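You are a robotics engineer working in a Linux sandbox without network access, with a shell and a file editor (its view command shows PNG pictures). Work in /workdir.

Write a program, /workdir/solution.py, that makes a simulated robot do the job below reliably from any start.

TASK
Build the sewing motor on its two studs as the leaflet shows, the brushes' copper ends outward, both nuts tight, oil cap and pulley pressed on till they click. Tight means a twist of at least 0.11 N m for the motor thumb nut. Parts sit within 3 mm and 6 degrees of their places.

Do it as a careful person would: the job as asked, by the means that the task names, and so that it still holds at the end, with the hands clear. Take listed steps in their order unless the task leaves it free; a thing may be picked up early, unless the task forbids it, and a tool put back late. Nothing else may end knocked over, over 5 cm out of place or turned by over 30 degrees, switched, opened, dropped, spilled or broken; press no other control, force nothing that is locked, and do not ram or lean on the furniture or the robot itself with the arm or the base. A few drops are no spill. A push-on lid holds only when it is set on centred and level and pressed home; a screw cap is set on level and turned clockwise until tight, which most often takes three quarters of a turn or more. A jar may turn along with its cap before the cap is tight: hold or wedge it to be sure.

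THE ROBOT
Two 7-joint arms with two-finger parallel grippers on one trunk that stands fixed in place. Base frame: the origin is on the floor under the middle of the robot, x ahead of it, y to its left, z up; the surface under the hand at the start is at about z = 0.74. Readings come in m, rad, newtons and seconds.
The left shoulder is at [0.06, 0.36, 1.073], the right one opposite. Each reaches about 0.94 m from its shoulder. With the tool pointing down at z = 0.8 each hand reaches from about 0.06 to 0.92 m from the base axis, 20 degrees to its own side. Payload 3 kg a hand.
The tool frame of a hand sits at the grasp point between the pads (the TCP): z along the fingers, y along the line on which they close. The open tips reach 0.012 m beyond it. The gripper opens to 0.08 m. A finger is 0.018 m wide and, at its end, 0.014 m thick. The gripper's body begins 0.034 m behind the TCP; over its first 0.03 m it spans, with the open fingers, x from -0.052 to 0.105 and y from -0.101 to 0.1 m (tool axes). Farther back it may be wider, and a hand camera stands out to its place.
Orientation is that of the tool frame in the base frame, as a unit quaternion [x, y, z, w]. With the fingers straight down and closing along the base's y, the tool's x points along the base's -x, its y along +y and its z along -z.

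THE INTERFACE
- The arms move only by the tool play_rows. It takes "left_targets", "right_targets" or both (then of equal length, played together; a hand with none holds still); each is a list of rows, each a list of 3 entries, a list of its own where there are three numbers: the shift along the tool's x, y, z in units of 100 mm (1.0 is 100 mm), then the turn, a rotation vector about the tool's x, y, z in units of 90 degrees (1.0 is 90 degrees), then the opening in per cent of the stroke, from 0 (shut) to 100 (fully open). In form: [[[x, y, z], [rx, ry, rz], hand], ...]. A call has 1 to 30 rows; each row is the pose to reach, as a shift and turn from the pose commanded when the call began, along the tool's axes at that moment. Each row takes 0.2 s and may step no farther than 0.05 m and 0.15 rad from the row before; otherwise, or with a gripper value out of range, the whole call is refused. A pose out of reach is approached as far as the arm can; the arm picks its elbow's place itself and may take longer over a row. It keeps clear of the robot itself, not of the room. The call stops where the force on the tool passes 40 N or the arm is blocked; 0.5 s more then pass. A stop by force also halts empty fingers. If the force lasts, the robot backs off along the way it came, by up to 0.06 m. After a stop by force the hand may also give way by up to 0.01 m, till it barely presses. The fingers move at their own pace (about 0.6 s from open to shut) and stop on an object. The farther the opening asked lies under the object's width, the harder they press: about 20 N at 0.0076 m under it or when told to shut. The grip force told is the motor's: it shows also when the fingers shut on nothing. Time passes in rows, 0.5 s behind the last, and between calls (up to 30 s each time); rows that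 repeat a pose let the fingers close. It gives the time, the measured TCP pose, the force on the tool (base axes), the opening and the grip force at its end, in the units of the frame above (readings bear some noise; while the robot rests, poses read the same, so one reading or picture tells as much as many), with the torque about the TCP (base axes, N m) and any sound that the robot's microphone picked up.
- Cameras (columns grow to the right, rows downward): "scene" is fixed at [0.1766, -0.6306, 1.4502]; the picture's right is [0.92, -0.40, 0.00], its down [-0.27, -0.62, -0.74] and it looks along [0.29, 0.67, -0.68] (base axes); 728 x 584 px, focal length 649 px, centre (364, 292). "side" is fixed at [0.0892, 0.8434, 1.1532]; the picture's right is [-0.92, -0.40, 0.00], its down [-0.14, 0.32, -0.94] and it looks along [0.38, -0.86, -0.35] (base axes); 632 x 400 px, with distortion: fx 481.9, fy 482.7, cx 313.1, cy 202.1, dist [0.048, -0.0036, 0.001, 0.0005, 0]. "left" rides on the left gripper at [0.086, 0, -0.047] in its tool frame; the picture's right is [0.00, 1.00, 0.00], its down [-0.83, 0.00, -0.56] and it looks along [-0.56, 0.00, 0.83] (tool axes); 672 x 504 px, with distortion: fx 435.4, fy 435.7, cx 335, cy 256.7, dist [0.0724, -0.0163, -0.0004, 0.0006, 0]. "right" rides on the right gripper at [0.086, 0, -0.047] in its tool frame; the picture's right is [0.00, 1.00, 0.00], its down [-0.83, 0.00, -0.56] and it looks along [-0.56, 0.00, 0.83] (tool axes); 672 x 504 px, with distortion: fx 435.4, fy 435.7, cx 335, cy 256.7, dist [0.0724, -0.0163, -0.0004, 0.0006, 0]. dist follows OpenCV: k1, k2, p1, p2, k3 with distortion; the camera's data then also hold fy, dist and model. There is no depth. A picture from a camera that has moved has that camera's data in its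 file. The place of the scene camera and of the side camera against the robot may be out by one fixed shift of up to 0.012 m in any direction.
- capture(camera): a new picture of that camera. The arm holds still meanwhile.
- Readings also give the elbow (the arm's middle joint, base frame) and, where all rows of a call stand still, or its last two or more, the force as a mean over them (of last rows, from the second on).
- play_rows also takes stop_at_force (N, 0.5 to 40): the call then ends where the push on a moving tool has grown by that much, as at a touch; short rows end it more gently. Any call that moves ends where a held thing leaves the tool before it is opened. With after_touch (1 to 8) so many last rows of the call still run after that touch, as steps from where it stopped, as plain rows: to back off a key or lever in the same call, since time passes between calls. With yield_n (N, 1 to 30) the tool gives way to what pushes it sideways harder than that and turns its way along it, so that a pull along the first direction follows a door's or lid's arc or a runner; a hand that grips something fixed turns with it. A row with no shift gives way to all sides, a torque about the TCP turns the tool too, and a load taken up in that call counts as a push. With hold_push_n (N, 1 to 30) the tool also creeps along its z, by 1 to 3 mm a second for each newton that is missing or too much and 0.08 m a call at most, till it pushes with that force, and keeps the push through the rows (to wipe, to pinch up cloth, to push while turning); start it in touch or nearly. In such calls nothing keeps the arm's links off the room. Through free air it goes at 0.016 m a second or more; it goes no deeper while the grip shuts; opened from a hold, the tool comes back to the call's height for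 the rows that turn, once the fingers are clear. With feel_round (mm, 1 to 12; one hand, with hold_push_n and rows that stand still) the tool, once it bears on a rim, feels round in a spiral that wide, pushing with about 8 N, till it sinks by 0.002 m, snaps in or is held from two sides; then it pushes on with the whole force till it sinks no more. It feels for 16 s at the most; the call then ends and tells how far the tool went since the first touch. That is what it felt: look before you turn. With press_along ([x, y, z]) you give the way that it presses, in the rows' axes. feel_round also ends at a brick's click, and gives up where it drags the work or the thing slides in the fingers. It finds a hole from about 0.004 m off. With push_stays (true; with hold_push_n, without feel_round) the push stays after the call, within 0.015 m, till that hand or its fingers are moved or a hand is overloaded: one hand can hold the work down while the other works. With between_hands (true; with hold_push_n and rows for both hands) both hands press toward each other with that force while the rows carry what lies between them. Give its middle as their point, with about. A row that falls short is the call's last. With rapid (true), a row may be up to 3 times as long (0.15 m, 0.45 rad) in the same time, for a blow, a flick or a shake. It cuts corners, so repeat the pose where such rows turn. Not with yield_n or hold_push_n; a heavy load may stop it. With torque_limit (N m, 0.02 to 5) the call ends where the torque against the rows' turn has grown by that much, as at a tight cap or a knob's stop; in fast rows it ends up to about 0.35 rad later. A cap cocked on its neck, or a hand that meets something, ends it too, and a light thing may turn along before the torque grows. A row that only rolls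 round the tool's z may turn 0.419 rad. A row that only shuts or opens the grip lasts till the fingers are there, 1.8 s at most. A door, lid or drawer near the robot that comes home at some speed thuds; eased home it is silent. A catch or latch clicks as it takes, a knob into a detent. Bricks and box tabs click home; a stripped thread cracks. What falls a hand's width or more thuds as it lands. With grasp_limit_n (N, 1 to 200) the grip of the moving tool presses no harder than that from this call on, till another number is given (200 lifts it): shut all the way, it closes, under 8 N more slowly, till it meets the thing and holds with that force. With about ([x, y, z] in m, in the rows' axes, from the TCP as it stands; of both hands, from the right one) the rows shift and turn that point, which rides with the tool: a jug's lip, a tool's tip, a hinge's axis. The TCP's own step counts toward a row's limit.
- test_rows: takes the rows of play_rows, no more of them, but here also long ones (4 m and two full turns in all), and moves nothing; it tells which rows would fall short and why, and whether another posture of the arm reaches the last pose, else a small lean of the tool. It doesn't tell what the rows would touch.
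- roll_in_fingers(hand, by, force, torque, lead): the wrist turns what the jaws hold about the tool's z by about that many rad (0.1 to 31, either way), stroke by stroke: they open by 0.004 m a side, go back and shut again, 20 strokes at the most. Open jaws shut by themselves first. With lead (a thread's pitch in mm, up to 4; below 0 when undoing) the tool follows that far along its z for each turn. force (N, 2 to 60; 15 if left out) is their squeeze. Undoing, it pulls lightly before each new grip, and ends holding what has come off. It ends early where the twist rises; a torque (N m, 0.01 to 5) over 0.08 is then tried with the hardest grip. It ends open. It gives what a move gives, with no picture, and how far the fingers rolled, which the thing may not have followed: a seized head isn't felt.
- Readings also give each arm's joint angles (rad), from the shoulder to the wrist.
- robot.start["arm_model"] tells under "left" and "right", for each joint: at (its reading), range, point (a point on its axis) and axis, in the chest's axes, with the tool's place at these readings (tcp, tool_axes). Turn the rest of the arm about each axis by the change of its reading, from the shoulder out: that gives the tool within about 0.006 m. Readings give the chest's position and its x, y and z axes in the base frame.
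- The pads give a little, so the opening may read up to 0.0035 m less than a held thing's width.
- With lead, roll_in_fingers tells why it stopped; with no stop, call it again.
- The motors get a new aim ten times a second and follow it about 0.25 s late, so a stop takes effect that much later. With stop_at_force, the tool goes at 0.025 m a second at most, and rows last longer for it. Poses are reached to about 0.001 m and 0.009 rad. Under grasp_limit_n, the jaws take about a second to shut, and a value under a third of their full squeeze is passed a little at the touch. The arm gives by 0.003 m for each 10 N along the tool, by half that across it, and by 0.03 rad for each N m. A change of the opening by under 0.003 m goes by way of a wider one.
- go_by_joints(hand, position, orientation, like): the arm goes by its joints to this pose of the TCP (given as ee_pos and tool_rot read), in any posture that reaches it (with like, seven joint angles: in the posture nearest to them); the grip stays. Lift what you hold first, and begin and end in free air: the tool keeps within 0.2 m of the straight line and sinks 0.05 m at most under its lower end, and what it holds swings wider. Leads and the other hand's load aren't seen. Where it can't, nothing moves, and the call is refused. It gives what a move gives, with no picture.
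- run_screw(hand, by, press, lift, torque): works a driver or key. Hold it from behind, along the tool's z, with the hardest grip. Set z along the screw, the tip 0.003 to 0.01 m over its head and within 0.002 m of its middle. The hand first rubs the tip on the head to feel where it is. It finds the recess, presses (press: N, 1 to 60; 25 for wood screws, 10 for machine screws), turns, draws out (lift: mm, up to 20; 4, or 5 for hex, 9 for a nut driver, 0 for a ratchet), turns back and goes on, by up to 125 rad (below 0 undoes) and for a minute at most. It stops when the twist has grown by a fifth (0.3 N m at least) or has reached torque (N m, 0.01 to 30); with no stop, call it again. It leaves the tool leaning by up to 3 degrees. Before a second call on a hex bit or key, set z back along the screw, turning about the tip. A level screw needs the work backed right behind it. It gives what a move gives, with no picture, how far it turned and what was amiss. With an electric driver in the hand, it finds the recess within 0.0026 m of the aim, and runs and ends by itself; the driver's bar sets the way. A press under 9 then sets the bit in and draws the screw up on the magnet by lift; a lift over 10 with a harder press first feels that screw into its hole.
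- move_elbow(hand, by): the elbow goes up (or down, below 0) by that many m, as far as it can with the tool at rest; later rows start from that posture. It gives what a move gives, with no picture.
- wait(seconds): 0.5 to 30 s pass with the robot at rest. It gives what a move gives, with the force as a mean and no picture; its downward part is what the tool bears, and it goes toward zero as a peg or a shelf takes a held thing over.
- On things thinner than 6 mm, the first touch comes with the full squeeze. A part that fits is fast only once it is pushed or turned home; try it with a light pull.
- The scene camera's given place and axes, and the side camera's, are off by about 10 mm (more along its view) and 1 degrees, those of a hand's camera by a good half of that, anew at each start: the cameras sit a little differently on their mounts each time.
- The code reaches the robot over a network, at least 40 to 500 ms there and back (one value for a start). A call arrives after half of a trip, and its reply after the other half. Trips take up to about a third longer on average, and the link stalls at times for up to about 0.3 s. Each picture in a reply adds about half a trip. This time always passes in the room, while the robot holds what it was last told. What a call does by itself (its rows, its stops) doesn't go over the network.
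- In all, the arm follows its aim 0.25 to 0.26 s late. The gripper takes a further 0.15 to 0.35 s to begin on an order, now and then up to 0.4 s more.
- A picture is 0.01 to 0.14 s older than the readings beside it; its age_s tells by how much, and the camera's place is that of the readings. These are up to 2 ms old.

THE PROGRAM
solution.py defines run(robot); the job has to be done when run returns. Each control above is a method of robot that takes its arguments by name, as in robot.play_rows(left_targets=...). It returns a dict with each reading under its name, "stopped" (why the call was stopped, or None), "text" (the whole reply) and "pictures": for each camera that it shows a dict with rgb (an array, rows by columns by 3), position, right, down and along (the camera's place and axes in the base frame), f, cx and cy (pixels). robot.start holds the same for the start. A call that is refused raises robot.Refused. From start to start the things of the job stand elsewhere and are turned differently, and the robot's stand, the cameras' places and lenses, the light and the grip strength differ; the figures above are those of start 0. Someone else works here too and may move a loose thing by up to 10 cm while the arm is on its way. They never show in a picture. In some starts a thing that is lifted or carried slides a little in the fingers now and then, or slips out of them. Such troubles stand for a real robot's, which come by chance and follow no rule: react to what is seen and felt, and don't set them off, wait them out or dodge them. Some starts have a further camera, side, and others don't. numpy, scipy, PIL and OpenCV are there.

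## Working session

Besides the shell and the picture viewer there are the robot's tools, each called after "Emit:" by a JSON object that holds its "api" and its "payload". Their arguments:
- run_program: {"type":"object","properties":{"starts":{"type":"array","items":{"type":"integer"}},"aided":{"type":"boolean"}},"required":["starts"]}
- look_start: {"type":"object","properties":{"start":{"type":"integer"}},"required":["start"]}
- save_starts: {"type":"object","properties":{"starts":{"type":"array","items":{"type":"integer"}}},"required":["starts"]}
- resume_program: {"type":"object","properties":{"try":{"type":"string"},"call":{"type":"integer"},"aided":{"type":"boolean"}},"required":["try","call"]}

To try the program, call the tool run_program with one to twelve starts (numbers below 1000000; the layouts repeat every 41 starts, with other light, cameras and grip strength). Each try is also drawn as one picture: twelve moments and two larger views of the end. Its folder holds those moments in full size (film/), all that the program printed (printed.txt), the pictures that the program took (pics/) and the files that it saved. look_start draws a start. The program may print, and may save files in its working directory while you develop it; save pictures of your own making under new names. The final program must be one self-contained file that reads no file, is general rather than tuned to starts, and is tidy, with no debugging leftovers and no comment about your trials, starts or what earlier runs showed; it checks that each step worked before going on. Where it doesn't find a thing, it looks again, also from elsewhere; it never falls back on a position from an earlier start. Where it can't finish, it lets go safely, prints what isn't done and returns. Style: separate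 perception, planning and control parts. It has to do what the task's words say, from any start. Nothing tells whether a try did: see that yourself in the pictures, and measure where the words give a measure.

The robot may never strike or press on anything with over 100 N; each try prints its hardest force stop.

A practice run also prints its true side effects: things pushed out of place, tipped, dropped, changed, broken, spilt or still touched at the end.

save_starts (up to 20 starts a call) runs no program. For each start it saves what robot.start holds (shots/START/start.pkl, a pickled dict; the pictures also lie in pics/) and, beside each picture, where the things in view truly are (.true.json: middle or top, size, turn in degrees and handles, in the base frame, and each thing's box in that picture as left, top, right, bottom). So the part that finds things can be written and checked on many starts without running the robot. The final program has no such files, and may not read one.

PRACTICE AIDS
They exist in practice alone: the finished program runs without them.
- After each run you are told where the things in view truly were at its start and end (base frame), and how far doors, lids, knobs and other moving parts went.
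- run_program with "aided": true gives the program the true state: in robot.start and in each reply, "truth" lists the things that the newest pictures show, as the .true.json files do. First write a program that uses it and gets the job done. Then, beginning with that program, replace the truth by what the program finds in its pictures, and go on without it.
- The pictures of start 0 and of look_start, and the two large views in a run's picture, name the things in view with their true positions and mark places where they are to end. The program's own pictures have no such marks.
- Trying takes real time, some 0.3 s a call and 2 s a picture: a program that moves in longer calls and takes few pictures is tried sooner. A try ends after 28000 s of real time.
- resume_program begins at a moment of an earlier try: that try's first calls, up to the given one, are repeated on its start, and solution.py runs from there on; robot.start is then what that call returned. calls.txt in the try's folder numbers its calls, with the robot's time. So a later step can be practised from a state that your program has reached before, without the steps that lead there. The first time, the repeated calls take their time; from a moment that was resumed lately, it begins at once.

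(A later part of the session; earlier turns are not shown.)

```bash
cd /workdir; cat src/a_head.py src/b_geom.py src/c_kit.py src/d_view.py
```

```text
"""Builds the sewing motor on its two studs, in the order of the leaflet.

Sections: geometry (frames and part shapes), perception (pictures, finding and measuring parts),
planning (reach and clearance), control (arm moves) and the job itself.
Lengths are in metres; the part drawings are in millimetres.
"""
import copy
import functools
import heapq
import itertools

import cv2
import numpy as np
from scipy import ndimage, optimize
from scipy.spatial.transform import Rotation

MM = 0.001
DEG = np.pi / 180
TABLE_Z = 0.740
BOARD_Z = 0.752
X, Y, Z = np.eye(3)


class Trouble(Exception):
    """A step went wrong in a way that a new attempt may cure; round place, things may no longer lie as they did."""

    def __init__(self, text, place=None):
        super().__init__(text)
        self.place = place


class Slipped(Trouble):
    """A held part has left the fingers."""


def first(options):
    return next(filter(None, options), None)


# ======================================================================================
# Geometry: frames
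# ======================================================================================

def unit(v):
    v = np.asarray(v, float)
    return v / np.maximum(np.linalg.norm(v, axis=-1, keepdims=True), 1e-12)


def turn(vector):
    return Rotation.from_rotvec(vector).as_matrix()


def turn_vector(R):
    return Rotation.from_matrix(R).as_rotvec()


def frame(p=(0, 0, 0), R=None):
    T = np.eye(4)
    T[:3, 3] = p
    if R is not None:
        T[:3, :3] = R
    return T


def upright(p, yaw=0.0):
    return frame(p, turn(Z * yaw))


def inverse(T):
    return frame(-T[:3, :3].T @ T[:3, 3], T[:3, :3].T)


def apply(T, points):
    return np.asarray(points) @ T[:3, :3].T + T[:3, 3]


def shifted(T, by):
    return frame(T[:3, 3] + by, T[:3, :3])


def nudged(T, step):
    """T after a shift step[:3] and a turn step[3:] about its own origin, both in the outer axes."""
    return frame(T[:3, 3] + step[:3], turn(step[3:]) @ T[:3, :3])


def gap_between(A, B):
    """Distance and angle between two frames."""
    return (np.linalg.norm(A[:3, 3] - B[:3, 3]), np.linalg.norm(turn_vector(A[:3, :3].T @ B[:3, :3])))


def yaw_of(T):
    return np.arctan2(T[1, 0], T[0, 0])


def tilt_of(T):
    return np.arccos(np.clip(T[2, 2], -1, 1))


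def wrap(angle, period=2 * np.pi):
    return (angle + period / 2) % period - period / 2


def swing(a, b):
    """The smallest turn that takes direction a to direction b."""
    a, b = unit(a), unit(b)
    axis = np.cross(a, b)
    if np.linalg.norm(axis) < 1e-9 and a @ b < 0:
        return turn(np.pi * unit(np.cross(a, X if abs(a[0]) < 0.9 else Y)))
    return turn(unit(axis) * np.arctan2(np.linalg.norm(axis), a @ b))


def in_polygon(polygon, x, y):
    inside = np.zeros(np.shape(x), bool)
    for (x0, y0), (x1, y1) in zip(polygon, np.roll(polygon, -1, axis=0)):
        if y0 != y1:
            inside ^= ((y0 > y) != (y1 > y)) & (x < x0 + (y - y0) * (x1 - x0) / (y1 - y0))
    return inside


# ======================================================================================
# Geometry: solids, drawn in millimetres
# ======================================================================================

def line_edge(a, b, pitch=1.5):
    """Points along a straight edge, each with its direction (n x 6)."""
    a, b = np.array(a, float), np.array(b, float)
    n = max(2, int(np.linalg.norm(b - a) / pitch))
    return np.c_[a + np.outer((np.arange(n) + 0.5) / n, b - a), np.tile(unit(b - a), (n, 1))]


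def ring_edge(radius, z, at=(0, 0), pitch=1.5):
    n = max(20, int(2 * np.pi * radius / pitch))
    a = (np.arange(n) + 0.5) * 2 * np.pi / n
    return np.c_[at[0] + radius * np.cos(a), at[1] + radius * np.sin(a), np.full(n, z), -np.sin(a), np.cos(a), 0 * a]


def limb_edges(a, b, at, eye):
    """The two outlines, seen from eye, of the cone between the profile points a and b (radius, z)."""
    (r0, z0), (r1, z1) = a, b
    if abs(z1 - z0) < 2:
        return []
    d = eye[:2] - at
    cosine = (r0 + (r1 - r0) * (eye[2] - z0) / (z1 - z0)) / max(np.linalg.norm(d), 1e-9)
    if abs(cosine) >= 1:
        return []
    angles = np.arctan2(d[1], d[0]) + np.arccos(cosine) * np.array([1, -1])
    return [line_edge([at[0] + r0 * np.cos(t), at[1] + r0 * np.sin(t), z0],
                      [at[0] + r1 * np.cos(t), at[1] + r1 * np.sin(t), z1]) for t in angles]


class Lathe:
    """A closed profile of (radius, z) points turned about a vertical axis; a third entry marks a smooth corner."""

    plain = False

    def __init__(self, profile, at=(0, 0)):
        self.profile = np.array([p[:2] for p in profile], float)
        self.at = np.array(at, float)
        self.rings = [ring_edge(p[0], p[1], at) for p in profile if len(p) == 2 and p[0] > 0]

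    def edges(self, eye):
        out = list(self.rings)
        for a, b in zip(self.profile, self.profile[1:]):
            if b[1] > a[1] and max(a[0], b[0]) > 0:
                out += limb_edges(a, b, self.at, eye)
        return out

    def inside(self, P):
        return in_polygon(self.profile, np.hypot(P[:, 0] - self.at[0], P[:, 1] - self.at[1]), P[:, 2])


class Block:
    """A box, with its corners cut off by a round wall if radius is given, and with bores (x, y, radius, depth).

    A plain one only fills space and shows no edges.
    """

    def __init__(self, x, y, z, radius=None, bores=(), plain=False):
        self.x, self.y, self.z, self.radius, self.bores, self.plain = x, y, z, radius, bores, plain
        edges = []
        for h in z:
            edges += [line_edge([x[0], v, h], [x[1], v, h]) for v in y]
            edges += [line_edge([u, y[0], h], [u, y[1], h]) for u in x]
        corners = list(itertools.product(x, y))
        if radius:
            edges += [ring_edge(radius, h) for h in z]
            corners += [(s * np.sqrt(radius ** 2 - v * v), v) for v in y for s in (1, -1) if abs(v) < radius]
            corners += [(u, s * np.sqrt(radius ** 2 - u * u)) for u in x for s in (1, -1) if abs(u) < radius]
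        edges += [line_edge([u, v, z[0]], [u, v, z[1]]) for u, v in corners]
        for u, v, r, depth in bores:
            edges += [ring_edge(r, z[1], (u, v)), ring_edge(r, z[1] - depth, (u, v))]
        self.fixed = self.within_outline(np.vstack(edges))

    def within_outline(self, E):
        return E[self.in_outline(E, 0.01)]

    def in_outline(self, P, margin=0.0):
        ok = np.ones(len(P), bool)
        for k, (low, high) in enumerate((self.x, self.y, self.z)):
            ok &= (P[:, k] > low - margin) & (P[:, k] < high + margin)
        if self.radius:
            ok &= np.hypot(P[:, 0], P[:, 1]) < self.radius + margin
        return ok

    def edges(self, eye):
        limbs = limb_edges((self.radius, self.z[0]), (self.radius, self.z[1]), np.zeros(2), eye) if self.radius else []
        return [self.fixed] + [self.within_outline(E) for E in limbs]

    def inside(self, P):
        ok = self.in_outline(P)
        for u, v, r, depth in self.bores:
            ok &= (np.hypot(P[:, 0] - u, P[:, 1] - v) > r) | (P[:, 2] < self.z[1] - depth)
        return ok


class Prism:
    """A closed profile of (y, z) points drawn out from -half to half along x."""

    plain = False

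    def __init__(self, profile, half):
        self.profile, self.half = np.array(profile, float), half
        self.fixed = [line_edge([-half, *a], [half, *a]) for a in profile]
        self.fixed += [line_edge([x, *a], [x, *b]) for a, b in zip(profile, profile[1:] + profile[:1]) for x in (half, -half)]

    def edges(self, eye):
        return self.fixed

    def inside(self, P):
        return (np.abs(P[:, 0]) < self.half) & in_polygon(self.profile, P[:, 1], P[:, 2])


class Shape:
    """A part: solids in its own frame. It tells which of its edges a camera sees."""

    SIGHT_STEPS = np.r_[0.4, 0.8, np.cumsum(np.linspace(0.6, 3.5, 64)) + 0.8]

    def __init__(self, *solids):
        self.solids = solids
        self.points = np.vstack([E[:, :3] for s in solids for E in s.edges(np.array([0, 0, 1e6]))]) * MM
        self.low, self.high = self.points.min(0), self.points.max(0)
        self.middle = (self.low + self.high) / 2
        self.radius = np.linalg.norm(self.points - self.middle, axis=1).max()
        self.volume = np.prod(self.high - self.low)
        self._sketches = {}

    def skin(self):
        """Points spread over the surface, some 3 mm apart."""
        axes = [np.arange(low + 0.3 * MM, high, 3 * MM) for low, high in zip(self.low, self.high)]
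        grid = np.stack(np.meshgrid(*axes, indexing="ij"), -1)
        solid = self.inside(grid.reshape(-1, 3)).reshape(grid.shape[:3])
        return np.vstack([self.points[::2], grid[solid & ~ndimage.binary_erosion(solid)]])

    def core(self):
        """Some points that lie well within the outline, from whichever side it is seen."""
        points = self.middle + 0.85 * (self.skin - self.middle)
        return points[np.linspace(0, len(points) - 1, 80).astype(int)]

    def inside(self, points):
        near = np.flatnonzero(np.all((points > self.low) & (points < self.high), axis=1))
        out = np.zeros(len(points), bool)
        P = points[near] / MM
        for solid in self.solids:
            out[near] |= solid.inside(P)
        return out

    def hides(self, points, eye):
        """For each point, whether this shape stands between it and the eye (own frame)."""
        ways = unit(eye - points)
        skip = np.maximum(0, np.sum((self.middle - points) * ways, axis=1) - self.radius)
        steps = skip[:, None] + self.SIGHT_STEPS[self.SIGHT_STEPS * MM < 2 * self.radius] * MM
        probes = points[:, None] + steps[..., None] * ways[:, None]
        return self.inside(probes.reshape(-1, 3)).reshape(steps.shape).any(axis=1)

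    def seen_edges(self, eye):
        E = np.vstack([E for solid in self.solids if not solid.plain for E in solid.edges(eye / MM)])
        E[:, :3] *= MM
        return E[~self.hides(E[:, :3], eye)]

    def sketch(self, eye):
        """Some of the edges seen from about where eye is; cheap enough to try many poses."""
        way = np.round(6 * unit(eye - self.middle))
        key = tuple(way)
        if key not in self._sketches:
            edges = self.seen_edges(self.middle + 0.3 * unit(way + 0.01))
            self._sketches[key] = edges[np.linspace(0, len(edges) - 1, min(len(edges), 140)).astype(int)]
        return self._sketches[key]


# ======================================================================================
# The hand, the bench and the parts
# ======================================================================================

FULL_OPENING, FINGER_TIP = 0.08, 0.012
BOARD_HALF = np.array([0.153, 0.399])
BOARD_GREEN = np.array([88, 120, 95])
LEAFLET_HALF, LEAFLET_LEAN, LEAFLET_TOP = 0.2125, 22 * DEG, 1.02
BIN_FRONT, BIN_SIDE, BIN_TOP = 0.075, 0.405, 0.8005
TABLE_FRONT, TABLE_HALF = -0.2, 0.8
SHOULDERS = np.array([[0.06, 0.36], [0.06, -0.36]])
STUD = 26.5
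STUD_TOP = BOARD_Z + 0.146
LOWEST_BETWEEN_STUDS = BOARD_Z + 0.0585
STROKE = 100 * DEG
STAND_DEPTH = 12 * MM

# Each colour is a line between two tints (log red / green, log blue / green), from shade to shine.
PALETTE = {"board": [(-0.33, -0.24), (-0.26, -0.18)], "table": [(0.17, -0.25), (0.27, -0.36)],
           "dark": [(0.02, 0.02), (-0.12, -0.08)], "steel": [(0.02, 0.02), (-0.14, -0.1)],
           "cream": [(0, -0.03), (0.05, -0.16)], "brass": [(0.02, -0.3), (0.5, -1.15)],
           "resin": [(0.15, -0.03), (0.6, -0.28)], "copper": [(0.36, -0.36), (0.65, -0.85)],
           "red": [(0.55, -0.05), (1, -0.1)], "blue": [(-0.14, 0.22), (-0.35, 0.55)]}


def hand_boxes(opening, load=None):
    """The hand and its load (points) as boxes in the tool frame (n x 2 x 3); the first three are a finger, and y counts both ways."""
    if load is not None:
        return np.vstack([hand_boxes(opening), [[load.min(0) * [1, 0, 1], [load[:, 0].max(), np.abs(load[:, 1]).max(), load[:, 2].max()]]]])
    h = opening / 2 / MM
    return MM * np.array([[(-9.5, h, -5), (9.5, h + 14.5, 12.2)],
                          [(-10.5, h, -14), (10.5, h + 20.5, -5)],
                          [(-12, h, -34), (12, h + 26, -14)],
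                          [(-23, 0, -90), (23, 104, -32)],
                          [(-55, 0, -85), (-23, 19, -42)],
                          [(78, 0, -95), (108, 17, -50)],
                          [(60, 0, -95), (114, 17, -60)],
                          [(23, 0, -105), (60, 9, -74)],
                          [(-39, 0, -110), (39, 39, -86)],
                          [(-52, 0, -200), (52, 52, -104)]])


def box_corners(boxes):
    picks = np.array(list(itertools.product((0, 1), repeat=3)))
    corners = np.where(picks, boxes[:, None, 1], boxes[:, None, 0]).reshape(-1, 3)
    return np.vstack([corners, corners * [1, -1, 1]])


def housing(z, x=(-35, 35), bores=(), inset=0.0):
    """A slice of the motor's outline: a disc with two flats."""
    return Block(x, (inset - 26.9, 26.9 - inset), z, 33.9 - inset, bores)


def cheeks(z, gap, hole=None):
    return [housing(z, sorted((s * gap, s * 35)), [(s * STUD, 0, hole, z[1] - z[0])] if hole else []) for s in (1, -1)]


def bores(middle, depth):
    return [(0, 0, middle, depth), (STUD, 0, 3.15, depth), (-STUD, 0, 3.15, depth)]


def tube(outer, inner, height):
    return Lathe([(inner, 0), (outer, 0), (outer, height), (inner, height)])


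def brush_holder(s):
    return ([Block(sorted((t * 3.8, t * 5.8)), sorted((s * 9.8, s * 27)), (2.7, 6.7)) for t in (1, -1)]
            + [Block((-3.8, 3.8), sorted((s * 25.3, s * 27)), (2.7, 6.7)),
               Block((-3.8, 3.8), sorted((s * 9.8, s * 11.2)), (2.7, 5.2))])


def coil(s):
    return [Block(sorted((t * 8, t * 14)), sorted((s * 16, s * 22)), (41.5, 47.5), plain=True) for t in (1, -1)] + [
        Block((-8, 8), sorted((s * 19.5, s * 24.5)), (41.5, 47.5), plain=True)]


UP, DOWN = np.eye(3), turn(Y * np.pi)
ON_X, ON_X_TOO, ON_Y = turn(Y * np.pi / 2), turn(Y * -np.pi / 2), turn(X * -np.pi / 2)


class Kind:
    """A sort of part: its shape and colours, the ways it may lie, and the turn after which it looks the same."""

    def __init__(self, name, solids, colours, rests=(UP,), period=0.0):
        self.name, self.shape, self.colours, self.rests, self.period = name, Shape(*solids), colours, rests, period


BASE = Kind("motor base", [Block((-54.3, 54.3), (-44.3, 44.3), (0.3, 21.6)), housing((21.6, 31.6), bores=[(0, 0, 8.5, 6.1)]),
                           *cheeks((31.6, 41.8), 19.2),
                           *[Lathe([(0, 41.8), (2.4, 41.8), (2.4, 144.8, 0), (1.6, 146), (0, 146)], (x, 0))
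                             for x in (STUD, -STUD)]], ["dark", "steel"], period=np.pi)
BUSH = Kind("bearing bush", [Lathe([(3.9, 2.2), (4.85, 0), (7, 0), (7.95, 1.1), (7.95, 12.9), (7, 14), (4.85, 14), (3.9, 11.8)])],
            ["brass"], (UP, ON_X))
WICK = Kind("oil wick", [tube(14, 8.5, 6.8)], ["cream"])
< truncated lines 386-410 >
... (12, 0), (12, 9), (3, 9), (3, 20), (0, 20)])], ["table"])

# What sits on the board's own pegs: where, and how high its underside is (board frame, mm).
PEGS = [(FAN, (-15, -125, 6)), (WASHER, (-15, -195, 9)), (WICK, (-95, 186, 6)), (WICK, (-95, -186, 6)),
        (SLEEVE, (-95, -250, 4)), (SLEEVE, (-95, -310, 4)), (STAND, (40, 255, 0))]
LOOSE = [FIELD, PLATE, SHIELD, ARMATURE, CAP, PULLEY, NUT, NUT, BUSH, BUSH, BRUSH, BRUSH]


def look_alikes(kind):
    return next((group for group in ([BUSH, NUT], [CAP, PULLEY]) if kind in group), [kind])


class Part:
    """One thing of a kind, with its pose in the base frame."""

    def __init__(self, kind, pose, on_peg=False):
        self.kind, self.shape, self.pose, self.on_peg = kind, kind.shape, pose, on_peg
        self.merit = 0.0

    @property
    def middle(self):
        return apply(self.pose, self.shape.middle)

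    @property
    def top(self):
        return apply(self.pose, self.shape.points)[:, 2].max()

    @property
    def footprint(self):
        """How far it reaches from its middle, seen from above."""
        return np.linalg.norm((apply(self.pose, self.shape.points) - self.middle)[:, :2], axis=1).max()


def turned_like(part, pose):
    """A part's pose, turned about its own axis as near to the given one as its symmetry allows."""
    change, period = yaw_of(inverse(part.pose) @ pose), part.kind.period
    return part.pose @ upright((0, 0, 0), np.round(change / period) * period if period else change)


class Step:
    """One part of the leaflet, with heights in millimetres over the board.

    seat is where its underside belongs, and entry how high that is when it begins to slip over or into something.
    The fingertips hold it tips over its underside, and lead ahead of the tool's middle, which keeps the hand off the studs.
    They press on its top with an opening of straddle, and it has to be lined up within play.
    """

    def __init__(self, name, kind, seat, entry, tips, straddle, yaw=0, lead=0, width=0, play=0.6):
        self.name, self.kind, self.seat, self.entry = name, kind, upright(np.array(seat) * MM, yaw * DEG), BOARD_Z + entry * MM
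        self.tips, self.straddle, self.lead, self.width, self.play = np.array([tips, straddle, lead, width, play]) * MM
        self.over_shaft = entry > 148


STEPS = [Step("lower bush", BUSH, (0, 0, 25), 31.6, 9.5, 0, lead=1, play=0.2),
         Step("lower wick", WICK, (0, 0, 31.6), 39, 2.3, 18, lead=1),
         Step("brush plate", PLATE, (0, 0, 42), 146, 1.2, 20, lead=1),
         Step("first brush", BRUSH, (0, 17, 44.8), 48.7, 5.5, 0, lead=1, play=0.3),
         Step("second brush", BRUSH, (0, -17, 44.8), 48.7, 5.5, 0, yaw=180, lead=1, play=0.3),
         Step("field stack", FIELD, (0, 0, 58), 146, 22, 38, lead=1),
         Step("armature", ARMATURE, (0, 0, 27), 100, 99, 0, width=6.2),
         Step("fan", FAN, (0, 0, 104.8), 149, 0.5, 9),
         Step("thrust washer", WASHER, (0, 0, 113.6), 149, 0.3, 9),
         Step("upper shield", SHIELD, (0, 0, 100), 146, 13, 20),
         Step("upper bush", BUSH, (0, 0, 118.5), 149, 8, 9),
         Step("upper wick", WICK, (0, 0, 125), 132.5, 1.2, 18),
         Step("oil cap", CAP, (0, 0, 125), 149, 2.5, 12),
         Step("first sleeve", SLEEVE, (STUD, 0, 125), 146, 3, 7.5),
         Step("second sleeve", SLEEVE, (-STUD, 0, 125), 146, 3, 7.5),
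         Step("first nut", NUT, (STUD, 0, 135), 146, 5, 7.5),
         Step("second nut", NUT, (-STUD, 0, 135), 146, 5, 7.5),
         Step("pulley", PULLEY, (0, 0, 137), 149, 6, 0)]


class Motor:
    """The base and what has been fitted on it."""

    def __init__(self, base):
        self.base, self.parts = base, [base]

    def last(self, kind):
        return [part for part in self.parts if part.kind is kind][-1]

    def seat(self, step):
        return self.base.pose @ step.seat

    def way_in(self, step):
        """The seat, moved to where the part stands that guides this one in."""
        seat = self.seat(step)
        if step.kind is BRUSH:
            return self.last(PLATE).pose @ frame(Z * (BOARD_Z - self.last(PLATE).pose[2, 3])) @ step.seat
        if step.kind is WICK:
            seat[:2, 3] = self.last(BUSH).middle[:2]
        if step.over_shaft:
            seat[:2, 3] = apply(self.last(ARMATURE).pose, Z * ARMATURE.shape.high[2])[:2]
        return seat

    def is_home(self, part, step):
        return part.pose[2, 3] - self.seat(step)[2, 3] < 2.5 * MM and tilt_of(part.pose) < 8 * DEG

    def move_to(self, pose):
        change = pose @ inverse(self.base.pose)
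        for part in self.parts[1:]:
            part.pose = change @ part.pose
        self.base.pose = pose


# ======================================================================================
# Perception: pictures and edge fitting
# ======================================================================================

CAMERA_PITCH = np.arctan2(0.5618, 0.8273)
CAMERA_MOUNT = frame([0.086, 0, -0.047], turn(Y * -CAMERA_PITCH) @ turn(Z * np.pi / 2))


def tint_gap(tints, colours):
    """How far each tint lies from the nearest of the named colours."""
    gaps = []
    for a, b in np.array([PALETTE[name] for name in colours], float):
        share = np.clip((tints[:, :2] - a) @ (b - a) / np.sum((b - a) ** 2), 0, 1)
        gaps.append(np.linalg.norm(tints[:, :2] - a - np.outer(share, b - a), axis=1))
    return np.min(gaps, axis=0)


class Camera:
    """A hand camera: where it sits in the tool frame, and the gains that take out its colour cast."""

    def __init__(self, side):
        self.side = side
        self.mount = CAMERA_MOUNT
        self.balance = np.ones(3)


class View:
    """One picture from a hand camera, with its lens and the tool pose it was taken from."""

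    SECTORS = 8
    SLOPE_STEPS = 512
    RIM = 80

    def __init__(self, picture, camera, tcp, opening):
        self.rgb = np.asarray(picture["rgb"])
        self.camera, self.opening = camera, opening
        axes = Rotation.from_matrix(np.array([picture["right"], picture["down"], picture["along"]], float).T)
        self.read_tool = frame(tcp, axes.as_matrix() @ CAMERA_MOUNT[:3, :3].T)
        self.tool = self.read_tool
        self.focal = np.array([picture["f"], picture.get("fy", picture["f"])])
        self.centre = np.array([picture["cx"], picture["cy"]])
        self.dist = np.array(picture.get("dist", np.zeros(5)), float)
        self.mask_fingers()

    def mask_fingers(self):
        """Marks as usable all of the picture but its rim and the fingers."""
        self.usable = np.zeros(self.rgb.shape[:2], np.uint8)
        self.usable[4:-3, 3:-3] = 1
        for corners in box_corners(hand_boxes(self.opening)[:3]).reshape(-1, 8, 3):
            hull = cv2.convexHull(self.project(corners, self.camera.mount).astype(np.int32))
            cv2.fillConvexPoly(self.usable, hull, 0)

    @property
    def pose(self):
        """The camera's frame: x right, y down, z along."""
        return self.tool @ self.camera.mount

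    @property
    def eye(self):
        return self.pose[:3, 3]

    def project(self, points, pose=None):
        P = apply(inverse(self.pose if pose is None else pose), points)
        x, y = np.moveaxis(np.clip(P[..., :2] / np.maximum(P[..., 2:], 1e-3), -1.5, 1.5), -1, 0)
        k1, k2, p1, p2, k3 = self.dist
        r2 = x * x + y * y
        gain = 1 + r2 * (k1 + r2 * (k2 + r2 * k3))
        return np.stack([x * gain + 2 * p1 * x * y + p2 * (r2 + 2 * x * x),
                         y * gain + 2 * p2 * x * y + p1 * (r2 + 2 * y * y)], -1) * self.focal + self.centre

    def on_plane(self, pixels, z):
        K = np.array([[self.focal[0], 0, self.centre[0]], [0, self.focal[1], self.centre[1]], [0, 0, 1]])
        flat = cv2.undistortPoints(np.array(pixels, float).reshape(-1, 1, 2), K, self.dist).reshape(-1, 2)
        rays = np.c_[flat, np.ones(len(flat))] @ self.pose[:3, :3].T
        return self.eye + rays * ((z - self.eye[2]) / np.minimum(rays[:, 2:], -1e-3))

    def scale_at(self, point):
        """Pixels per metre."""
        return self.focal[0] / max((point - self.eye) @ self.pose[:3, 2], 0.02)

    @staticmethod
    def sample(image, pixels):
        pixels = np.asarray(pixels, np.float32)
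        flat = pixels.reshape(-1, 2)
        padded = np.zeros((max(1, -(-len(flat) // 256)) * 256, 2), np.float32)
        padded[:len(flat)] = flat
        out = cv2.remap(image, padded.reshape(-1, 256, 2), None, cv2.INTER_LINEAR)
        return out.reshape((-1,) + image.shape[2:])[:len(flat)].reshape(pixels.shape[:-1] + image.shape[2:])

    def shows(self, pixels):
        return self.sample(self.usable, pixels) > 0

    def tints(self, pixels):
        """The colours at these pixels as log(red / green), log(blue / green) and log(green)."""
        r, g, b = np.log(self.sample(self.rgb, pixels) * self.camera.balance + 6).T
        return np.c_[r - g, b - g, g]

    def colour_share(self, points, colours):
        """How many of the points show one of the colours rather than the board, the table or some other."""
        pixels = self.project(points)
        tints = self.tints(pixels[self.shows(pixels)])
        own, ground = tint_gap(tints, colours), tint_gap(tints, ["board", "table"])
        return np.sum((own < 0.17) & (own < ground + 0.02) | (tints[:, 2] > 5.4) & (ground > 0.12)) / max(len(tints), 1)

    def slopes(self):
        """How the colour changes along the rows and down the columns; about SLOPE_STEPS at a plain edge."""
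        smooth = cv2.GaussianBlur(self.rgb.astype(np.float32), (0, 0), 0.7)
        scale = 0.045 * (cv2.GaussianBlur(smooth.mean(2), (0, 0), 6) + 45)[..., None]
        return [(cv2.Scharr(smooth, cv2.CV_32F, *d) * (self.SLOPE_STEPS / 32) / scale).astype(np.int16) for d in ((1, 0), (0, 1))]

    def edge_strength(self, pixels, normals):
        gx, gy = (self.sample(g, pixels) / np.float32(self.SLOPE_STEPS) for g in self.slopes)
        nx, ny = normals[..., :1], normals[..., 1:]
        across = np.sum((gx * nx + gy * ny) ** 2, -1)
        along = np.sum((gy * nx - gx * ny) ** 2, -1)
        return np.sqrt(np.maximum(across - 2 * along, 0) / 3)

    def edge_maps(self):
        """For each direction of an edge's normal: how surely such an edge runs near each pixel (0 to 255), within a rim."""
        gx, gy = (g / np.float32(self.SLOPE_STEPS) for g in self.slopes)
        xx, xy, yy = ((a * b).sum(2) for a, b in ((gx, gx), (gx, gy), (gy, gy)))
        maps = []
        for angle in np.arange(self.SECTORS) * np.pi / self.SECTORS:
            c, s = np.float32(np.cos(angle)), np.float32(np.sin(angle))
            across = c * c * xx + 2 * c * s * xy + s * s * yy
            strength = np.sqrt(np.maximum(3 * across - 2 * (xx + yy), 0) / 3)
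            maps.append(cv2.GaussianBlur(np.clip(strength - 0.2, 0, 1), (0, 0), 1.0) * 255)
        return np.pad(np.array(maps, np.uint8), [(0, 0), (self.RIM, self.RIM), (self.RIM, self.RIM)])


class Outline:
    """The edges of a shape that one view should show, and where the picture has them."""

    def __init__(self, view, edges):
        self.view = view
        self.points, self.ways = edges[:, :3], edges[:, 3:]

    @classmethod
    def of(cls, view, shape, pose, screens=(), most=500):
        """Leaves out what the picture doesn't hold and what the parts in screens hide."""
        edges = shape.seen_edges(apply(inverse(pose), view.eye))
        edges = edges[view.shows(view.project(apply(pose, edges[:, :3])))]
        edges = edges[::1 + len(edges) // most]
        for other in screens:
            to_other = inverse(other.pose)
            edges = edges[~other.shape.hides(apply(to_other @ pose, edges[:, :3]), apply(to_other, view.eye))]
        return cls(view, edges)

    def placed(self, pose):
        pixels, ahead = self.view.project(apply(pose, [self.points, self.points + 1e-4 * self.ways]))
        ways = unit(ahead - pixels)
        return pixels, np.c_[-ways[:, 1], ways[:, 0]]

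    def slide(self, pose, reach):
        """The shift within reach pixels that lays the outline best on the picture's edges, and its merit."""
        pixels, normals = self.placed(pose)
        maps, reach = self.view.edge_maps, min(reach, View.RIM - 20)
        sectors = np.round(np.arctan2(normals[:, 1], normals[:, 0]) / np.pi * len(maps)).astype(int) % len(maps)
        windows = np.lib.stride_tricks.sliding_window_view(maps, (2 * reach + 1,) * 2, axis=(1, 2))
        u, v = np.round(pixels).astype(int).T + View.RIM - reach
        ok = (u >= 0) & (v >= 0) & (u < windows.shape[2]) & (v < windows.shape[1])
        total = windows[sectors[ok], v[ok], u[ok]].sum(0, dtype=np.uint32)
        v, u = np.unravel_index(total.argmax(), total.shape)
        return np.array([u, v]) - reach, total.max() / (255 * max(len(pixels), 1))

    def match(self, pose, reach):
        """For each edge point: its normal, how far along it the picture's edge lies (pixels), and a weight."""
        pixels, normals = self.placed(pose)
        steps = np.arange(-reach - 1, reach + 1.01, 0.5)
        S = self.view.edge_strength(pixels[:, None] + steps[:, None] * normals[:, None], normals[:, None])
        peak = (S[:, 1:-1] >= S[:, :-2]) & (S[:, 1:-1] > S[:, 2:])
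        merit = peak * S[:, 1:-1] / (S[:, 1:-1] + 1) * np.exp(-(steps[1:-1] / reach) ** 2)
        rows, k = np.arange(len(S)), merit.argmax(1) + 1
        before, best, after = S[rows, k - 1], S[rows, k], S[rows, k + 1]
        misses = steps[k] + 0.25 * np.clip((before - after) / np.minimum(before - 2 * best + after, -1e-6), -1, 1)
        return normals, misses, np.clip(best - 0.25, 0, 1) * (merit.max(1) > 0)

    def pulls(self, pose, normals):
        """The edge points in the base frame, and how far each goes along its normal per metre that it shifts."""
        points = apply(pose, self.points)
        pixels = self.view.project(points + 1e-6 * np.vstack([np.eye(3), [0, 0, 0]])[:, None])
        return points, np.sum((pixels[:3] - pixels[3]) * normals, -1).T / 1e-6

    def support(self, pose):
        """For each edge point, how well the picture bears it out (0 to 1)."""
        _, misses, weights = self.match(pose, 2)
        return weights * np.exp(-(misses / 1.2) ** 2)


def leverage(points, pulls, centre, axes=np.eye(3)):
    """How edge points answer to a shift and a turn about centre, both told in axes (n x 6)."""
    return np.c_[pulls @ axes, np.cross(points - centre, pulls) @ axes]


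def robust_step(misses, weights, slopes, scale, prior, offset):
    """One Gauss-Newton step that plays down stray edges; prior is each unknown's spread about -offset."""
    step = np.zeros(slopes.shape[1])
    for _ in range(3):
        w = weights / (1 + ((misses - slopes @ step) / scale) ** 2) ** 2
        normal = slopes.T @ (slopes * w[:, None]) + np.diag(1 / prior ** 2)
        step = np.linalg.solve(normal, slopes.T @ (w * misses) - offset / prior ** 2)
    return step
```

```bash
cd /workdir; sed -n 90,122p src/c_kit.py; cat src/e1_calib.py src/e2_find.py
```

```text
BASE = Kind("motor base", [Block((-54.3, 54.3), (-44.3, 44.3), (0.3, 21.6)), housing((21.6, 31.6), bores=[(0, 0, 8.5, 6.1)]),
                           *cheeks((31.6, 41.8), 19.2),
                           *[Lathe([(0, 41.8), (2.4, 41.8), (2.4, 144.8, 0), (1.6, 146), (0, 146)], (x, 0))
                             for x in (STUD, -STUD)]], ["dark", "steel"], period=np.pi)
BUSH = Kind("bearing bush", [Lathe([(3.9, 2.2), (4.85, 0), (7, 0), (7.95, 1.1), (7.95, 12.9), (7, 14), (4.85, 14), (3.9, 11.8)])],
            ["brass"], (UP, ON_X))
WICK = Kind("oil wick", [tube(14, 8.5, 6.8)], ["cream"])
PLATE = Kind("brush plate", [housing((0, 2.7), bores=[(0, 0, 9.4, 2.7)]), *cheeks((2.7, 15.9), 19.1, 3),
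                             *brush_holder(1), *brush_holder(-1)], ["resin", "brass"], (UP, DOWN, ON_Y), np.pi)
BRUSH = Kind("carbon brush", [Block((-2.9, 2.9), (5.2, 7.9), (0, 11.8)),
                              Prism([(5.2, 0), (5.2, 11.8), (-7.8, 11.8), (-7.8, 3.3), (-5.3, 3.3), (-5.3, 0)], 2.9)],
             ["dark", "copper"], (UP, ON_X, ON_X_TOO, DOWN), 2 * np.pi)
COPPER_END = MM * np.array([(x, 6.55, z) for x in (-1.5, 0, 1.5) for z in (-0.1, 11.9)]
                           + [(x, 6.55, z) for x in (-3, 3) for z in (4, 6, 8, 10)])
FIELD = Kind("field stack", [housing((0, 41.5), bores=bores(18.3, 41.5)), *coil(1), *coil(-1)], ["dark", "copper"],
             (UP, ON_Y), np.pi)
ARMATURE = Kind("armature", [Lathe([(0, 0), (1.9, 0), (3.1, 1.5, 0), (3.1, 12), (5.2, 12), (7.8, 18.9), (7.8, 30), (15.4, 34, 0),
                                    (16.9, 38), (16.9, 67), (13.3, 73.2, 0), (5.4, 75), (5.4, 78), (3.1, 78), (3.1, 120.5, 0),
                                    (1.9, 122), (0, 122)])], ["dark", "steel", "copper"], (ON_X,))
FAN = Kind("fan", [Lathe([(3.4, 0), (19.8, 0, 0), (19.8, 0.9), (6.45, 0.9, 0), (6.45, 8.5), (3.4, 8.5)])], ["cream"], (UP, DOWN))
WASHER = Kind("thrust washer", [tube(7.95, 3.4, 3.5)], ["red"])
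SHIELD = Kind("upper shield", [housing((19.2, 24.6), bores=bores(8.7, 5.4), inset=0.3), *cheeks((0, 19.2), 20.8)], ["dark"],
              (UP, DOWN, ON_Y), np.pi)
CAP = Kind("oil cap", [Lathe([(15.4, 0), (16.9, 0), (16.9, 7.5), (16, 10), (4, 10), (4, 8.5), (15.4, 8.5)])], ["steel"],
           (UP, DOWN, ON_X))
SLEEVE = Kind("stud sleeve", [tube(5.85, 2.85, 9.9)], ["blue"], (UP, ON_X))
NUT = Kind("thumb nut", [Lathe([(2.75, 0), (5.35, 0), (5.35, 4.9), (8.9, 4.9), (8.9, 12.8), (7.9, 13.9), (2.75, 13.9)])],
           ["brass"], (UP, DOWN, ON_X))
PULLEY = Kind("pulley", [Lathe([(0, 11, 0), (3.2, 11, 0), (3.2, 1.2), (4.3, 0), (10.95, 0), (10.95, 2), (6.85, 5), (6.85, 7.1, 0),
                                (10.95, 10), (10.95, 14.2), (9.5, 15.8), (0, 15.8)])], ["steel"], (UP, DOWN, ON_X))
STAND = Kind("armature stand", [Lathe([(3.8, 0), (20, 0), (20, 14), (3.8, 14)])], ["table"])
EMPTY_PEG = Kind("empty peg", [Lathe([(0, 0), (12, 0), (12, 9), (3, 9), (3, 20), (0, 20)])], ["table"])



# ======================================================================================
# Perception: the board, and how the cameras sit
# ======================================================================================

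def top_view(view, origin, half, pitch, z):
    """The picture laid out on the level z round origin (rows along its x): colours, and where it is known."""
    x, y = np.meshgrid(*[np.arange(-h, h + pitch / 2, pitch) for h in half], indexing="ij")
    pixels = view.project(apply(frame([*origin[:2, 3], z], origin[:3, :3]), np.stack([x, y, 0 * x], -1)))
    return view.sample(view.rgb, pixels).astype(np.float32), view.shows(pixels)


def is_green(rgb):
    r, g, b = np.moveaxis(np.asarray(rgb, np.float32), -1, 0)
    return (g > 1.12 * r + 2) & (g > 1.08 * b + 2)


def balance_colours(views):
    """Sets each camera's gains so that the board has its own green."""
    for camera in {view.camera for view in views}:
        pixels = np.vstack([view.rgb[::4, ::4].reshape(-1, 3) for view in views if view.camera is camera])
        camera.balance = BOARD_GREEN / np.median(pixels[is_green(pixels)], axis=0)


def find_strip(views, marks, around, half, z, size, merit_of, yaws):
    """Where a rectangle of that size stands out best in a map of the pixels that marks picks: (merit, pose)."""
    pitch, half = 0.003, np.array(half)
    tops = [top_view(view, around, half, pitch, z) for view in views]
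    votes = np.sign(sum(known * (2.0 * marks(rgb) - 1) for rgb, known in tops)).astype(np.float32)
    cells, middle = np.round(np.array(size) / pitch / 2).astype(int) * 2 + 1, (np.array(votes.shape) - 1) / 2
    best = -np.inf, None
    for yaw in yaws:
        warp = cv2.getRotationMatrix2D(tuple(middle[::-1]), -yaw / DEG, 1)
        merit = merit_of(cv2.blur(cv2.warpAffine(votes, warp, votes.shape[::-1]), tuple(cells[::-1]),
                                  borderType=cv2.BORDER_CONSTANT))
        if merit.max() > best[0]:
            offset = (np.array(np.unravel_index(merit.argmax(), merit.shape)) - middle) * pitch
            best = merit.max(), upright([*around[:2, 3], z], yaw_of(around) + yaw) @ frame([*offset, 0])
    return best


def find_board(views):
    """The board's pose, from its green face."""
    merit, pose = find_strip(views, is_green, frame([0.55, 0, 0]), (0.51, 0.9), BOARD_Z, 2 * BOARD_HALF - 0.008,
                             lambda inside: inside, np.arange(-15, 16) * DEG)
    if merit < 0.45:
        raise Trouble("the board isn't in sight")
    return pose


def find_leaflet(views, board):
    """The middle of the leaflet's foot, where its paper meets the table; None if it isn't clear."""
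    def is_paper(rgb):
        return (rgb[..., 0] < 1.4 * rgb[..., 2]) & (rgb[..., 0] > 0.9 * rgb[..., 1]) & (rgb.min(-1) > 45)

    merit, pose = find_strip(views, is_paper, board @ frame(X * (BOARD_HALF[0] + 0.06)), (0.15, 0.48), TABLE_Z,
                             (0.009, 2 * LEAFLET_HALF), lambda paper: paper - np.roll(paper, 3, axis=0),
                             np.arange(-15, 15.1, 0.5) * DEG)
    return pose @ frame(X * -0.0045) if merit > 0.9 else None


def finger_edges(opening):
    """The straight edges that a hand camera sees of its own fingers, in the tool frame."""
    h = opening / 2 / MM
    lines = [((h + 1.5, 9.7), (h + 8.5, 9.7)), ((h + 9.6, -2), (h + 9.6, 8)), ((h + 14.45, -2), (h + 14.45, 8))]
    edges = np.vstack([line_edge((8.8, s * a[0], a[1]), (8.8, s * b[0], b[1]), 0.8) for a, b in lines for s in (1, -1)])
    return edges * [MM, MM, MM, 1, 1, 1]


def calibrate(views, things):
    """Finds how the cameras sit on the hands and where the upright things stand, from many views of them."""
    cameras = list({view.camera.side: view.camera for view in views}.values())
    prior = np.r_[np.tile([8 * MM] * 3 + [1 * DEG] * 3, len(cameras)), np.tile([0.05, 0.05, 0.3], len(things)),
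                  np.full(3 * len(views), 0.1 * MM)]
    first_thing, first_view = 6 * len(cameras), 6 * len(cameras) + 3 * len(things)
    offset = np.zeros(len(prior))

    def equations(k, outline, pose, reach):
        view = outline.view
        if reach > 10:
            normals = outline.placed(pose)[1]
            shift, merit = outline.slide(pose, reach)
            misses, weights = normals @ shift, np.full(len(normals), merit ** 2)
        else:
            normals, misses, weights = outline.match(pose, reach)
        points, pulls = outline.pulls(pose, normals)
        slopes = np.zeros((len(points), len(prior)))
        slopes[:, 6 * cameras.index(view.camera):][:, :6] = -leverage(points, pulls, view.eye, view.tool[:3, :3])
        if k is not None:
            slopes[:, first_thing + 3 * k:][:, :3] = leverage(points, pulls, pose[:3, 3])[:, [0, 1, 5]]
            slopes[:, first_view + 3 * views.index(view):][:, :3] = -pulls
        return misses, weights, slopes

    for stage, reach in enumerate((40, 12, 5, 3, 3, 2, 2, 2)):
        if stage in (0, 2, 5):
            for view in views:
                view.mask_fingers()
            outlines = [(k, Outline.of(view, thing.shape, thing.pose, [t for t in things if t is not thing]))
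                        for view in views for k, thing in enumerate(things)]
        rows = [equations(k, outline, things[k].pose, reach) for k, outline in outlines
                if len(outline.points) > (150 if reach > 10 else 20)]
        if stage > 3:
            rows += [equations(None, Outline(view, finger_edges(view.opening)), view.tool, 2 * reach) for view in views]
        step = robust_step(*map(np.concatenate, zip(*rows)), max(1.0, reach / 2), prior, offset)
        offset += step
        for k, camera in enumerate(cameras):
            camera.mount = nudged(camera.mount, step[6 * k:6 * k + 6])
        for k, thing in enumerate(things):
            x, y, yaw = step[first_thing + 3 * k:][:3]
            thing.pose = nudged(thing.pose, np.array([x, y, 0, 0, 0, yaw]))
        for k, view in enumerate(views):
            view.tool = shifted(view.tool, step[first_view + 3 * k:][:3])


# ======================================================================================
# Perception: finding and measuring parts
# ======================================================================================

SMALL = 0.025
LIKELY, SURE, RARELY = 0.22, 0.45, 0.94
FLAT_SPREAD = np.array([6 * MM, 6 * MM, 0.03 * MM, 0.01 * DEG, 0.01 * DEG, 15 * DEG])
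TIPPED_SPREAD = np.array([6 * MM, 6 * MM, 0.3 * MM, 4 * DEG, 4 * DEG, 15 * DEG])


def fit(views, shape, pose, spread, axes=np.eye(3), screens=(), reaches=(4, 3, 2, 2)):
    """The pose near the given one that suits the views best; spread is how far it may be off along and about axes."""
    outlines = [o for o in (Outline.of(view, shape, pose, screens, 300) for view in views) if len(o.points) > 8]
    offset = np.zeros(6)
    for reach in reaches if outlines else ():
        middle, rows = apply(pose, shape.middle), []
        for outline in outlines:
            normals, misses, weights = outline.match(pose, reach)
            rows.append((misses, weights, leverage(*outline.pulls(pose, normals), middle, axes)))
        step = robust_step(*map(np.concatenate, zip(*rows)), max(1.0, reach / 2), spread, offset)
        offset += step
        pose = nudged(frame(middle), np.r_[axes @ step[:3], axes @ step[3:]]) @ shifted(pose, -middle)
    return pose


def seen_in(views, point, margin=0.0):
    """The views that show point, and margin round it."""
    ring = point + margin * np.array([[0, 0, 0], X, -X, Y, -Y])
    return [view for view in views if view.shows(view.project(ring)).all() and (point - view.eye) @ view.pose[:3, 2] > 0.03]


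class Sighting(Part):
    """A part as some views suggest it: lying in one of its ways (rest) on a level, flat or tipped off the board's edge."""

    def __init__(self, room, kind, rest, yaw, xy, level, tip):
        R = turn(room.edge_hinge(xy) * tip) @ turn(Z * yaw) @ rest
        super().__init__(kind, room.rest_pose(kind.shape, R, xy, level))
        self.room, self.rest, self.yaw, self.level, self.tip = room, rest, yaw, level, tip

    def can_rest(self):
        """Whether it neither floats beside the board nor sinks into it."""
        if self.level == BOARD_Z:
            return self.room.board_gap(self.middle) < 0.005
        points = apply(self.pose, self.shape.skin)
        return np.minimum(-self.room.board_gap(points), BOARD_Z - points[:, 2]).max() < 0.0025

    def resembles(self, other):
        period = self.kind.period if abs(self.rest[2, 2]) > 0.5 else 2 * np.pi
        turned = abs(wrap(self.yaw - other.yaw, period)) if period else 0
        return np.linalg.norm(self.middle - other.middle) + (turned + abs(self.tip - other.tip) / 3) * self.shape.radius < 0.003

    def refine(self, views, screens=()):
        for reaches in ((5, 3), (3, 2), (2, 2))[:3 if self.tip else 2]:
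            self.pose = fit(views, self.shape, self.pose, TIPPED_SPREAD if self.tip else FLAT_SPREAD, screens=screens, reaches=reaches)
            self.pose = self.room.rest_pose(self.shape, self.pose[:3, :3], self.middle, self.level)
        usual = self.rest is self.kind.rests[0] and not self.tip
        self.merit = merit_of(views, self, screens) * (1 if usual else RARELY) * (1 if self.can_rest() else 0.6)
        return self

    def again(self, view, screens=()):
        """The same sighting, measured anew in another view."""
        found = copy.copy(self)
        found.pose = shifted(self.pose, slid(view, self.shape, self.pose, 0.004)[1] - self.middle)
        return found.refine([view], screens)


def copper_lead(views, pose):
    """How much warmer a brush looks where its copper end should be than at its other end."""
    def warmth(view, points):
        points = points[~BRUSH.shape.hides(points, apply(inverse(pose), view.eye))]
        pixels = view.project(apply(pose, points))
        tints = view.tints(pixels[view.shows(pixels)])
        return np.mean(tints @ [1, -0.5, 0.3]) if len(tints) else np.nan

    leads = [warmth(view, COPPER_END) - warmth(view, COPPER_END * [1, -0.6, 1]) for view in views]
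    return np.mean([lead for lead in leads if np.isfinite(lead)] or [0])


def colour_merit(views, part):
    core = apply(part.pose, part.shape.core)
    merit = min(1.0, 0.25 + 1.25 * np.mean([view.colour_share(core, part.kind.colours) for view in views]))
    return merit * np.interp(copper_lead(views, part.pose), (0, 0.35), (0.5, 1)) if part.kind is BRUSH else merit


def edge_merit(views, part, screens=()):
    support = np.concatenate([Outline.of(view, part.shape, part.pose, screens, 300).support(part.pose) for view in views])
    return support.sum() / (len(support) + 10)


def merit_of(views, part, screens=()):
    """How well the views bear out a part's edges and colours (0 to 1)."""
    return edge_merit(views, part, screens) * colour_merit(views, part)


def slid(view, shape, pose, reach):
    """Where, within reach, the view bears out a shape best: the merit, and the place of the shape's middle."""
    middle = apply(pose, shape.middle)
    shift, merit = Outline(view, shape.sketch(apply(inverse(pose), view.eye))).slide(pose, int(reach * view.scale_at(middle)) + 1)
    return merit, view.on_plane(view.project(middle) + shift, middle[2])[0]


def levels_at(room, shape, rest, point):
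    """The levels on which a shape near point may rest, each with an angle by which it is tipped off the board's edge."""
    half, step = np.ptp(shape.points @ rest[:2].T, axis=0).max() / 2, BOARD_Z - TABLE_Z
    gap = room.board_gap(point)
    levels = [(BOARD_Z, 0)] * bool(gap < 0.014) + [(TABLE_Z, 0)] * bool(gap > -0.008)
    if half > 0.01 and -0.008 < gap < half + 0.008:
        levels += [(TABLE_Z, tip) for tip in np.linspace(np.arcsin(step / (2 * half)), np.arcsin(min(step / half, 0.72)), 3)]
    return levels


def guesses(room, view, kind, spot, reach):
    """For each way that a kind may lie, the best guesses within reach of spot, where the colours suit it too."""
    shape, scale, found = kind.shape, view.scale_at(spot), []
    for rest in kind.rests:
        period = kind.period if abs(rest[2, 2]) > 0.5 else 2 * np.pi
        yaws = np.linspace(0, period, int(np.clip(period * shape.radius * scale / 8, 10 * period / np.pi, 72)) or 1, endpoint=False)
        height = room.floor(spot) - ((shape.points - shape.middle) @ rest[2]).min()
        middle = view.on_plane(view.project(spot), height)[0]
        tries = [(*slid(view, shape, upright(middle, yaw) @ frame(-rest @ shape.middle, rest), reach), yaw) for yaw in yaws]
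        for _, xy, yaw in sorted(tries, key=lambda t: -t[0])[:3]:
            for level, tip in levels_at(room, shape, rest, xy):
                guess = Sighting(room, kind, rest, yaw, xy, level, tip)
                guess.pose = shifted(guess.pose, view.on_plane(view.project(xy), guess.middle[2])[0] - guess.middle)
                merit, middle = slid(view, shape, guess.pose, 0.006)
                guess = Sighting(room, kind, rest, yaw, middle, level, tip)
                guess.merit = merit * colour_merit([view], guess)
                found.append(guess)
    return sorted(found, key=lambda guess: -guess.merit)


def silhouette(view, part, grow=0):
    """The pixels that a part covers."""
    mask = np.zeros(view.usable.shape, np.uint8)
    pixels = view.project(apply(part.pose, part.shape.skin))
    width = int(np.ceil(0.0022 * view.scale_at(part.middle)))
    for u, v in np.unique(np.round(pixels / 2).astype(int) * 2, axis=0):
        cv2.circle(mask, (int(u), int(v)), width + grow, 1, -1)
    return mask > 0


def busy_spots(room, views, known):
    """Places on and round the board where a view has edges of more than one direction that no known part accounts for."""
    spots = []
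    for view in views:
        free = view.usable > 0
        for part in known:
            if np.abs(view.project(part.middle) - view.centre).max() < 450:
                free &= ~silhouette(view, part, 3)
        size = int(0.02 * view.scale_at(view.on_plane(view.centre, BOARD_Z)[0])) | 1
        maps = view.edge_maps[:, View.RIM:-View.RIM, View.RIM:-View.RIM]
        density = np.array([cv2.blur(edges * free.astype(np.float32), (size, size)) for edges in maps]) / 255
        busy = cv2.GaussianBlur(np.minimum(density, np.roll(density, len(density) // 2, axis=0)).max(0), (0, 0), size / 5)
        rows, columns = np.nonzero((busy == cv2.dilate(busy, np.ones((size, size)))) & (busy > 0.055) & free)
        for pixel, strength in zip(np.c_[columns, rows], busy[rows, columns]):
            spot = view.on_plane(pixel, BOARD_Z + 0.005)[0]
            sight = np.linspace(view.on_plane(pixel, TABLE_Z)[0], view.eye, 16)
            if room.may_hold(spot) and room.headroom(spot) > -0.006 and room.leaflet_gap(sight).min() > 0.001:
                spots.append((strength, spot, view))
    return spots


def overlap(a, b):
    """Whether two parts would take up the same room."""
    if np.linalg.norm(a.middle - b.middle) > a.shape.radius + b.shape.radius:
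        return False
    small, large = sorted((a, b), key=lambda part: part.shape.radius)
    points = apply(inverse(large.pose) @ small.pose, small.shape.core)
    return bool(np.mean(large.shape.inside(points)) > 0.1 or np.linalg.norm((a.middle - b.middle)[:2]) < 0.8 * np.sort(large.shape.high - large.shape.low)[1] / 2)


def best_at(room, views, kind, spot, view, known, reach=None):
    """The best sighting of one kind near a spot that view shows; None if there is no likely one."""
    rough = [guess for guess in guesses(room, view, kind, spot, reach or 0.7 * kind.shape.radius + 0.003)
             if not any(overlap(guess, part) for part in known)]
    started, found = [], []
    for guess in rough:
        alike = [other for other in started if other.rest is guess.rest and (other.level, bool(other.tip)) == (guess.level, bool(guess.tip))]
        if guess.merit > max(0.1, 0.7 * rough[0].merit) and len(alike) < 2 and not any(map(guess.resembles, alike)):
            started.append(guess)
            near = sorted(seen_in(views, guess.middle), key=lambda view: -view.scale_at(guess.middle))[:3] or [view]
            found.append(guess.refine(near, [p for p in known if np.linalg.norm(p.middle - guess.middle) < 0.13]))
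    return max(found, key=lambda sighting: sighting.merit, default=None)


def likely_spots(kind, spots):
    """The spots that have a kind's colours round them, the best first, and no more than two at one place."""
    radius = min(kind.shape.radius, 0.035)
    disc = np.array([[r * np.cos(a), r * np.sin(a), 0] for r in (0.15, 0.4, 0.65) for a in np.arange(0, 6.2, 0.4)]) * radius
    rated = [(strength * share, spot, view) for strength, spot, view in spots
             if (share := view.colour_share(spot + disc, kind.colours)) > 0.06]
    chosen = []
    for _, spot, view in sorted(rated, key=lambda rating: -rating[0]):
        if sum(np.linalg.norm(spot - other) < 0.6 * radius + 0.004 for other, _ in chosen) < 2:
            chosen.append((spot, view))
    return chosen


def find_parts(room, views, wanted, known):
    """Sightings of the wanted kinds among the things that aren't known; those that it doesn't find are left out."""
    spots, found, small = busy_spots(room, views, known), [], []
    for kind in sorted(set(wanted), key=lambda kind: -kind.shape.volume):
        rivals = [other for other in wanted if other in look_alikes(kind)]
        taken = [s for s in small if s.merit > SURE + 0.1 and s.kind not in rivals]
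        sightings, sure = [], []
        for spot, view in likely_spots(kind, spots)[:36]:
            if len(sure) < len(rivals) and not any(covers(s, view, spot) for s in sure + taken):
                sighting = best_at(room, views, kind, spot, view, known + found)
                if sighting and sighting.merit > LIKELY:
                    sightings.append(sighting)
                    sure += [sighting] * bool(sighting.merit > SURE and not any(overlap(sighting, s) for s in sure))
        if kind.shape.radius < SMALL:
            small += sightings
        elif sightings:
            found.append(max(sightings, key=lambda sighting: sighting.merit))
            spots = [(strength, spot, view) for strength, spot, view in spots if not covers(found[-1], view, spot)]
    return found + share_out(small, [kind for kind in wanted if kind.shape.radius < SMALL])


def covers(part, view, spot):
    """Whether, in a view, a part accounts for what is seen at spot."""
    gaps = np.linalg.norm(view.project(apply(part.pose, part.shape.skin)) - view.project(spot), axis=1)
    return gaps.min() < 0.003 * view.scale_at(spot)


def share_out(sightings, wanted):
    """Picks sightings at different places for the wanted kinds, so that their merits add up to the most."""
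    places = []
    for sighting in sorted(sightings, key=lambda sighting: -sighting.merit):
        place = next((place for place in places if overlap(place[0], sighting)), None)
        if place is None:
            places.append([sighting])
        else:
            place.append(sighting)
    best = [[next((s for s in place if s.kind is kind and s.merit > LIKELY), None) for kind in wanted] for place in places]
    merits = np.array([[s.merit if s else 0 for s in row] for row in best]).reshape(len(places), len(wanted))
    return [best[k][n] for k, n in zip(*optimize.linear_sum_assignment(-merits)) if best[k][n]]
```

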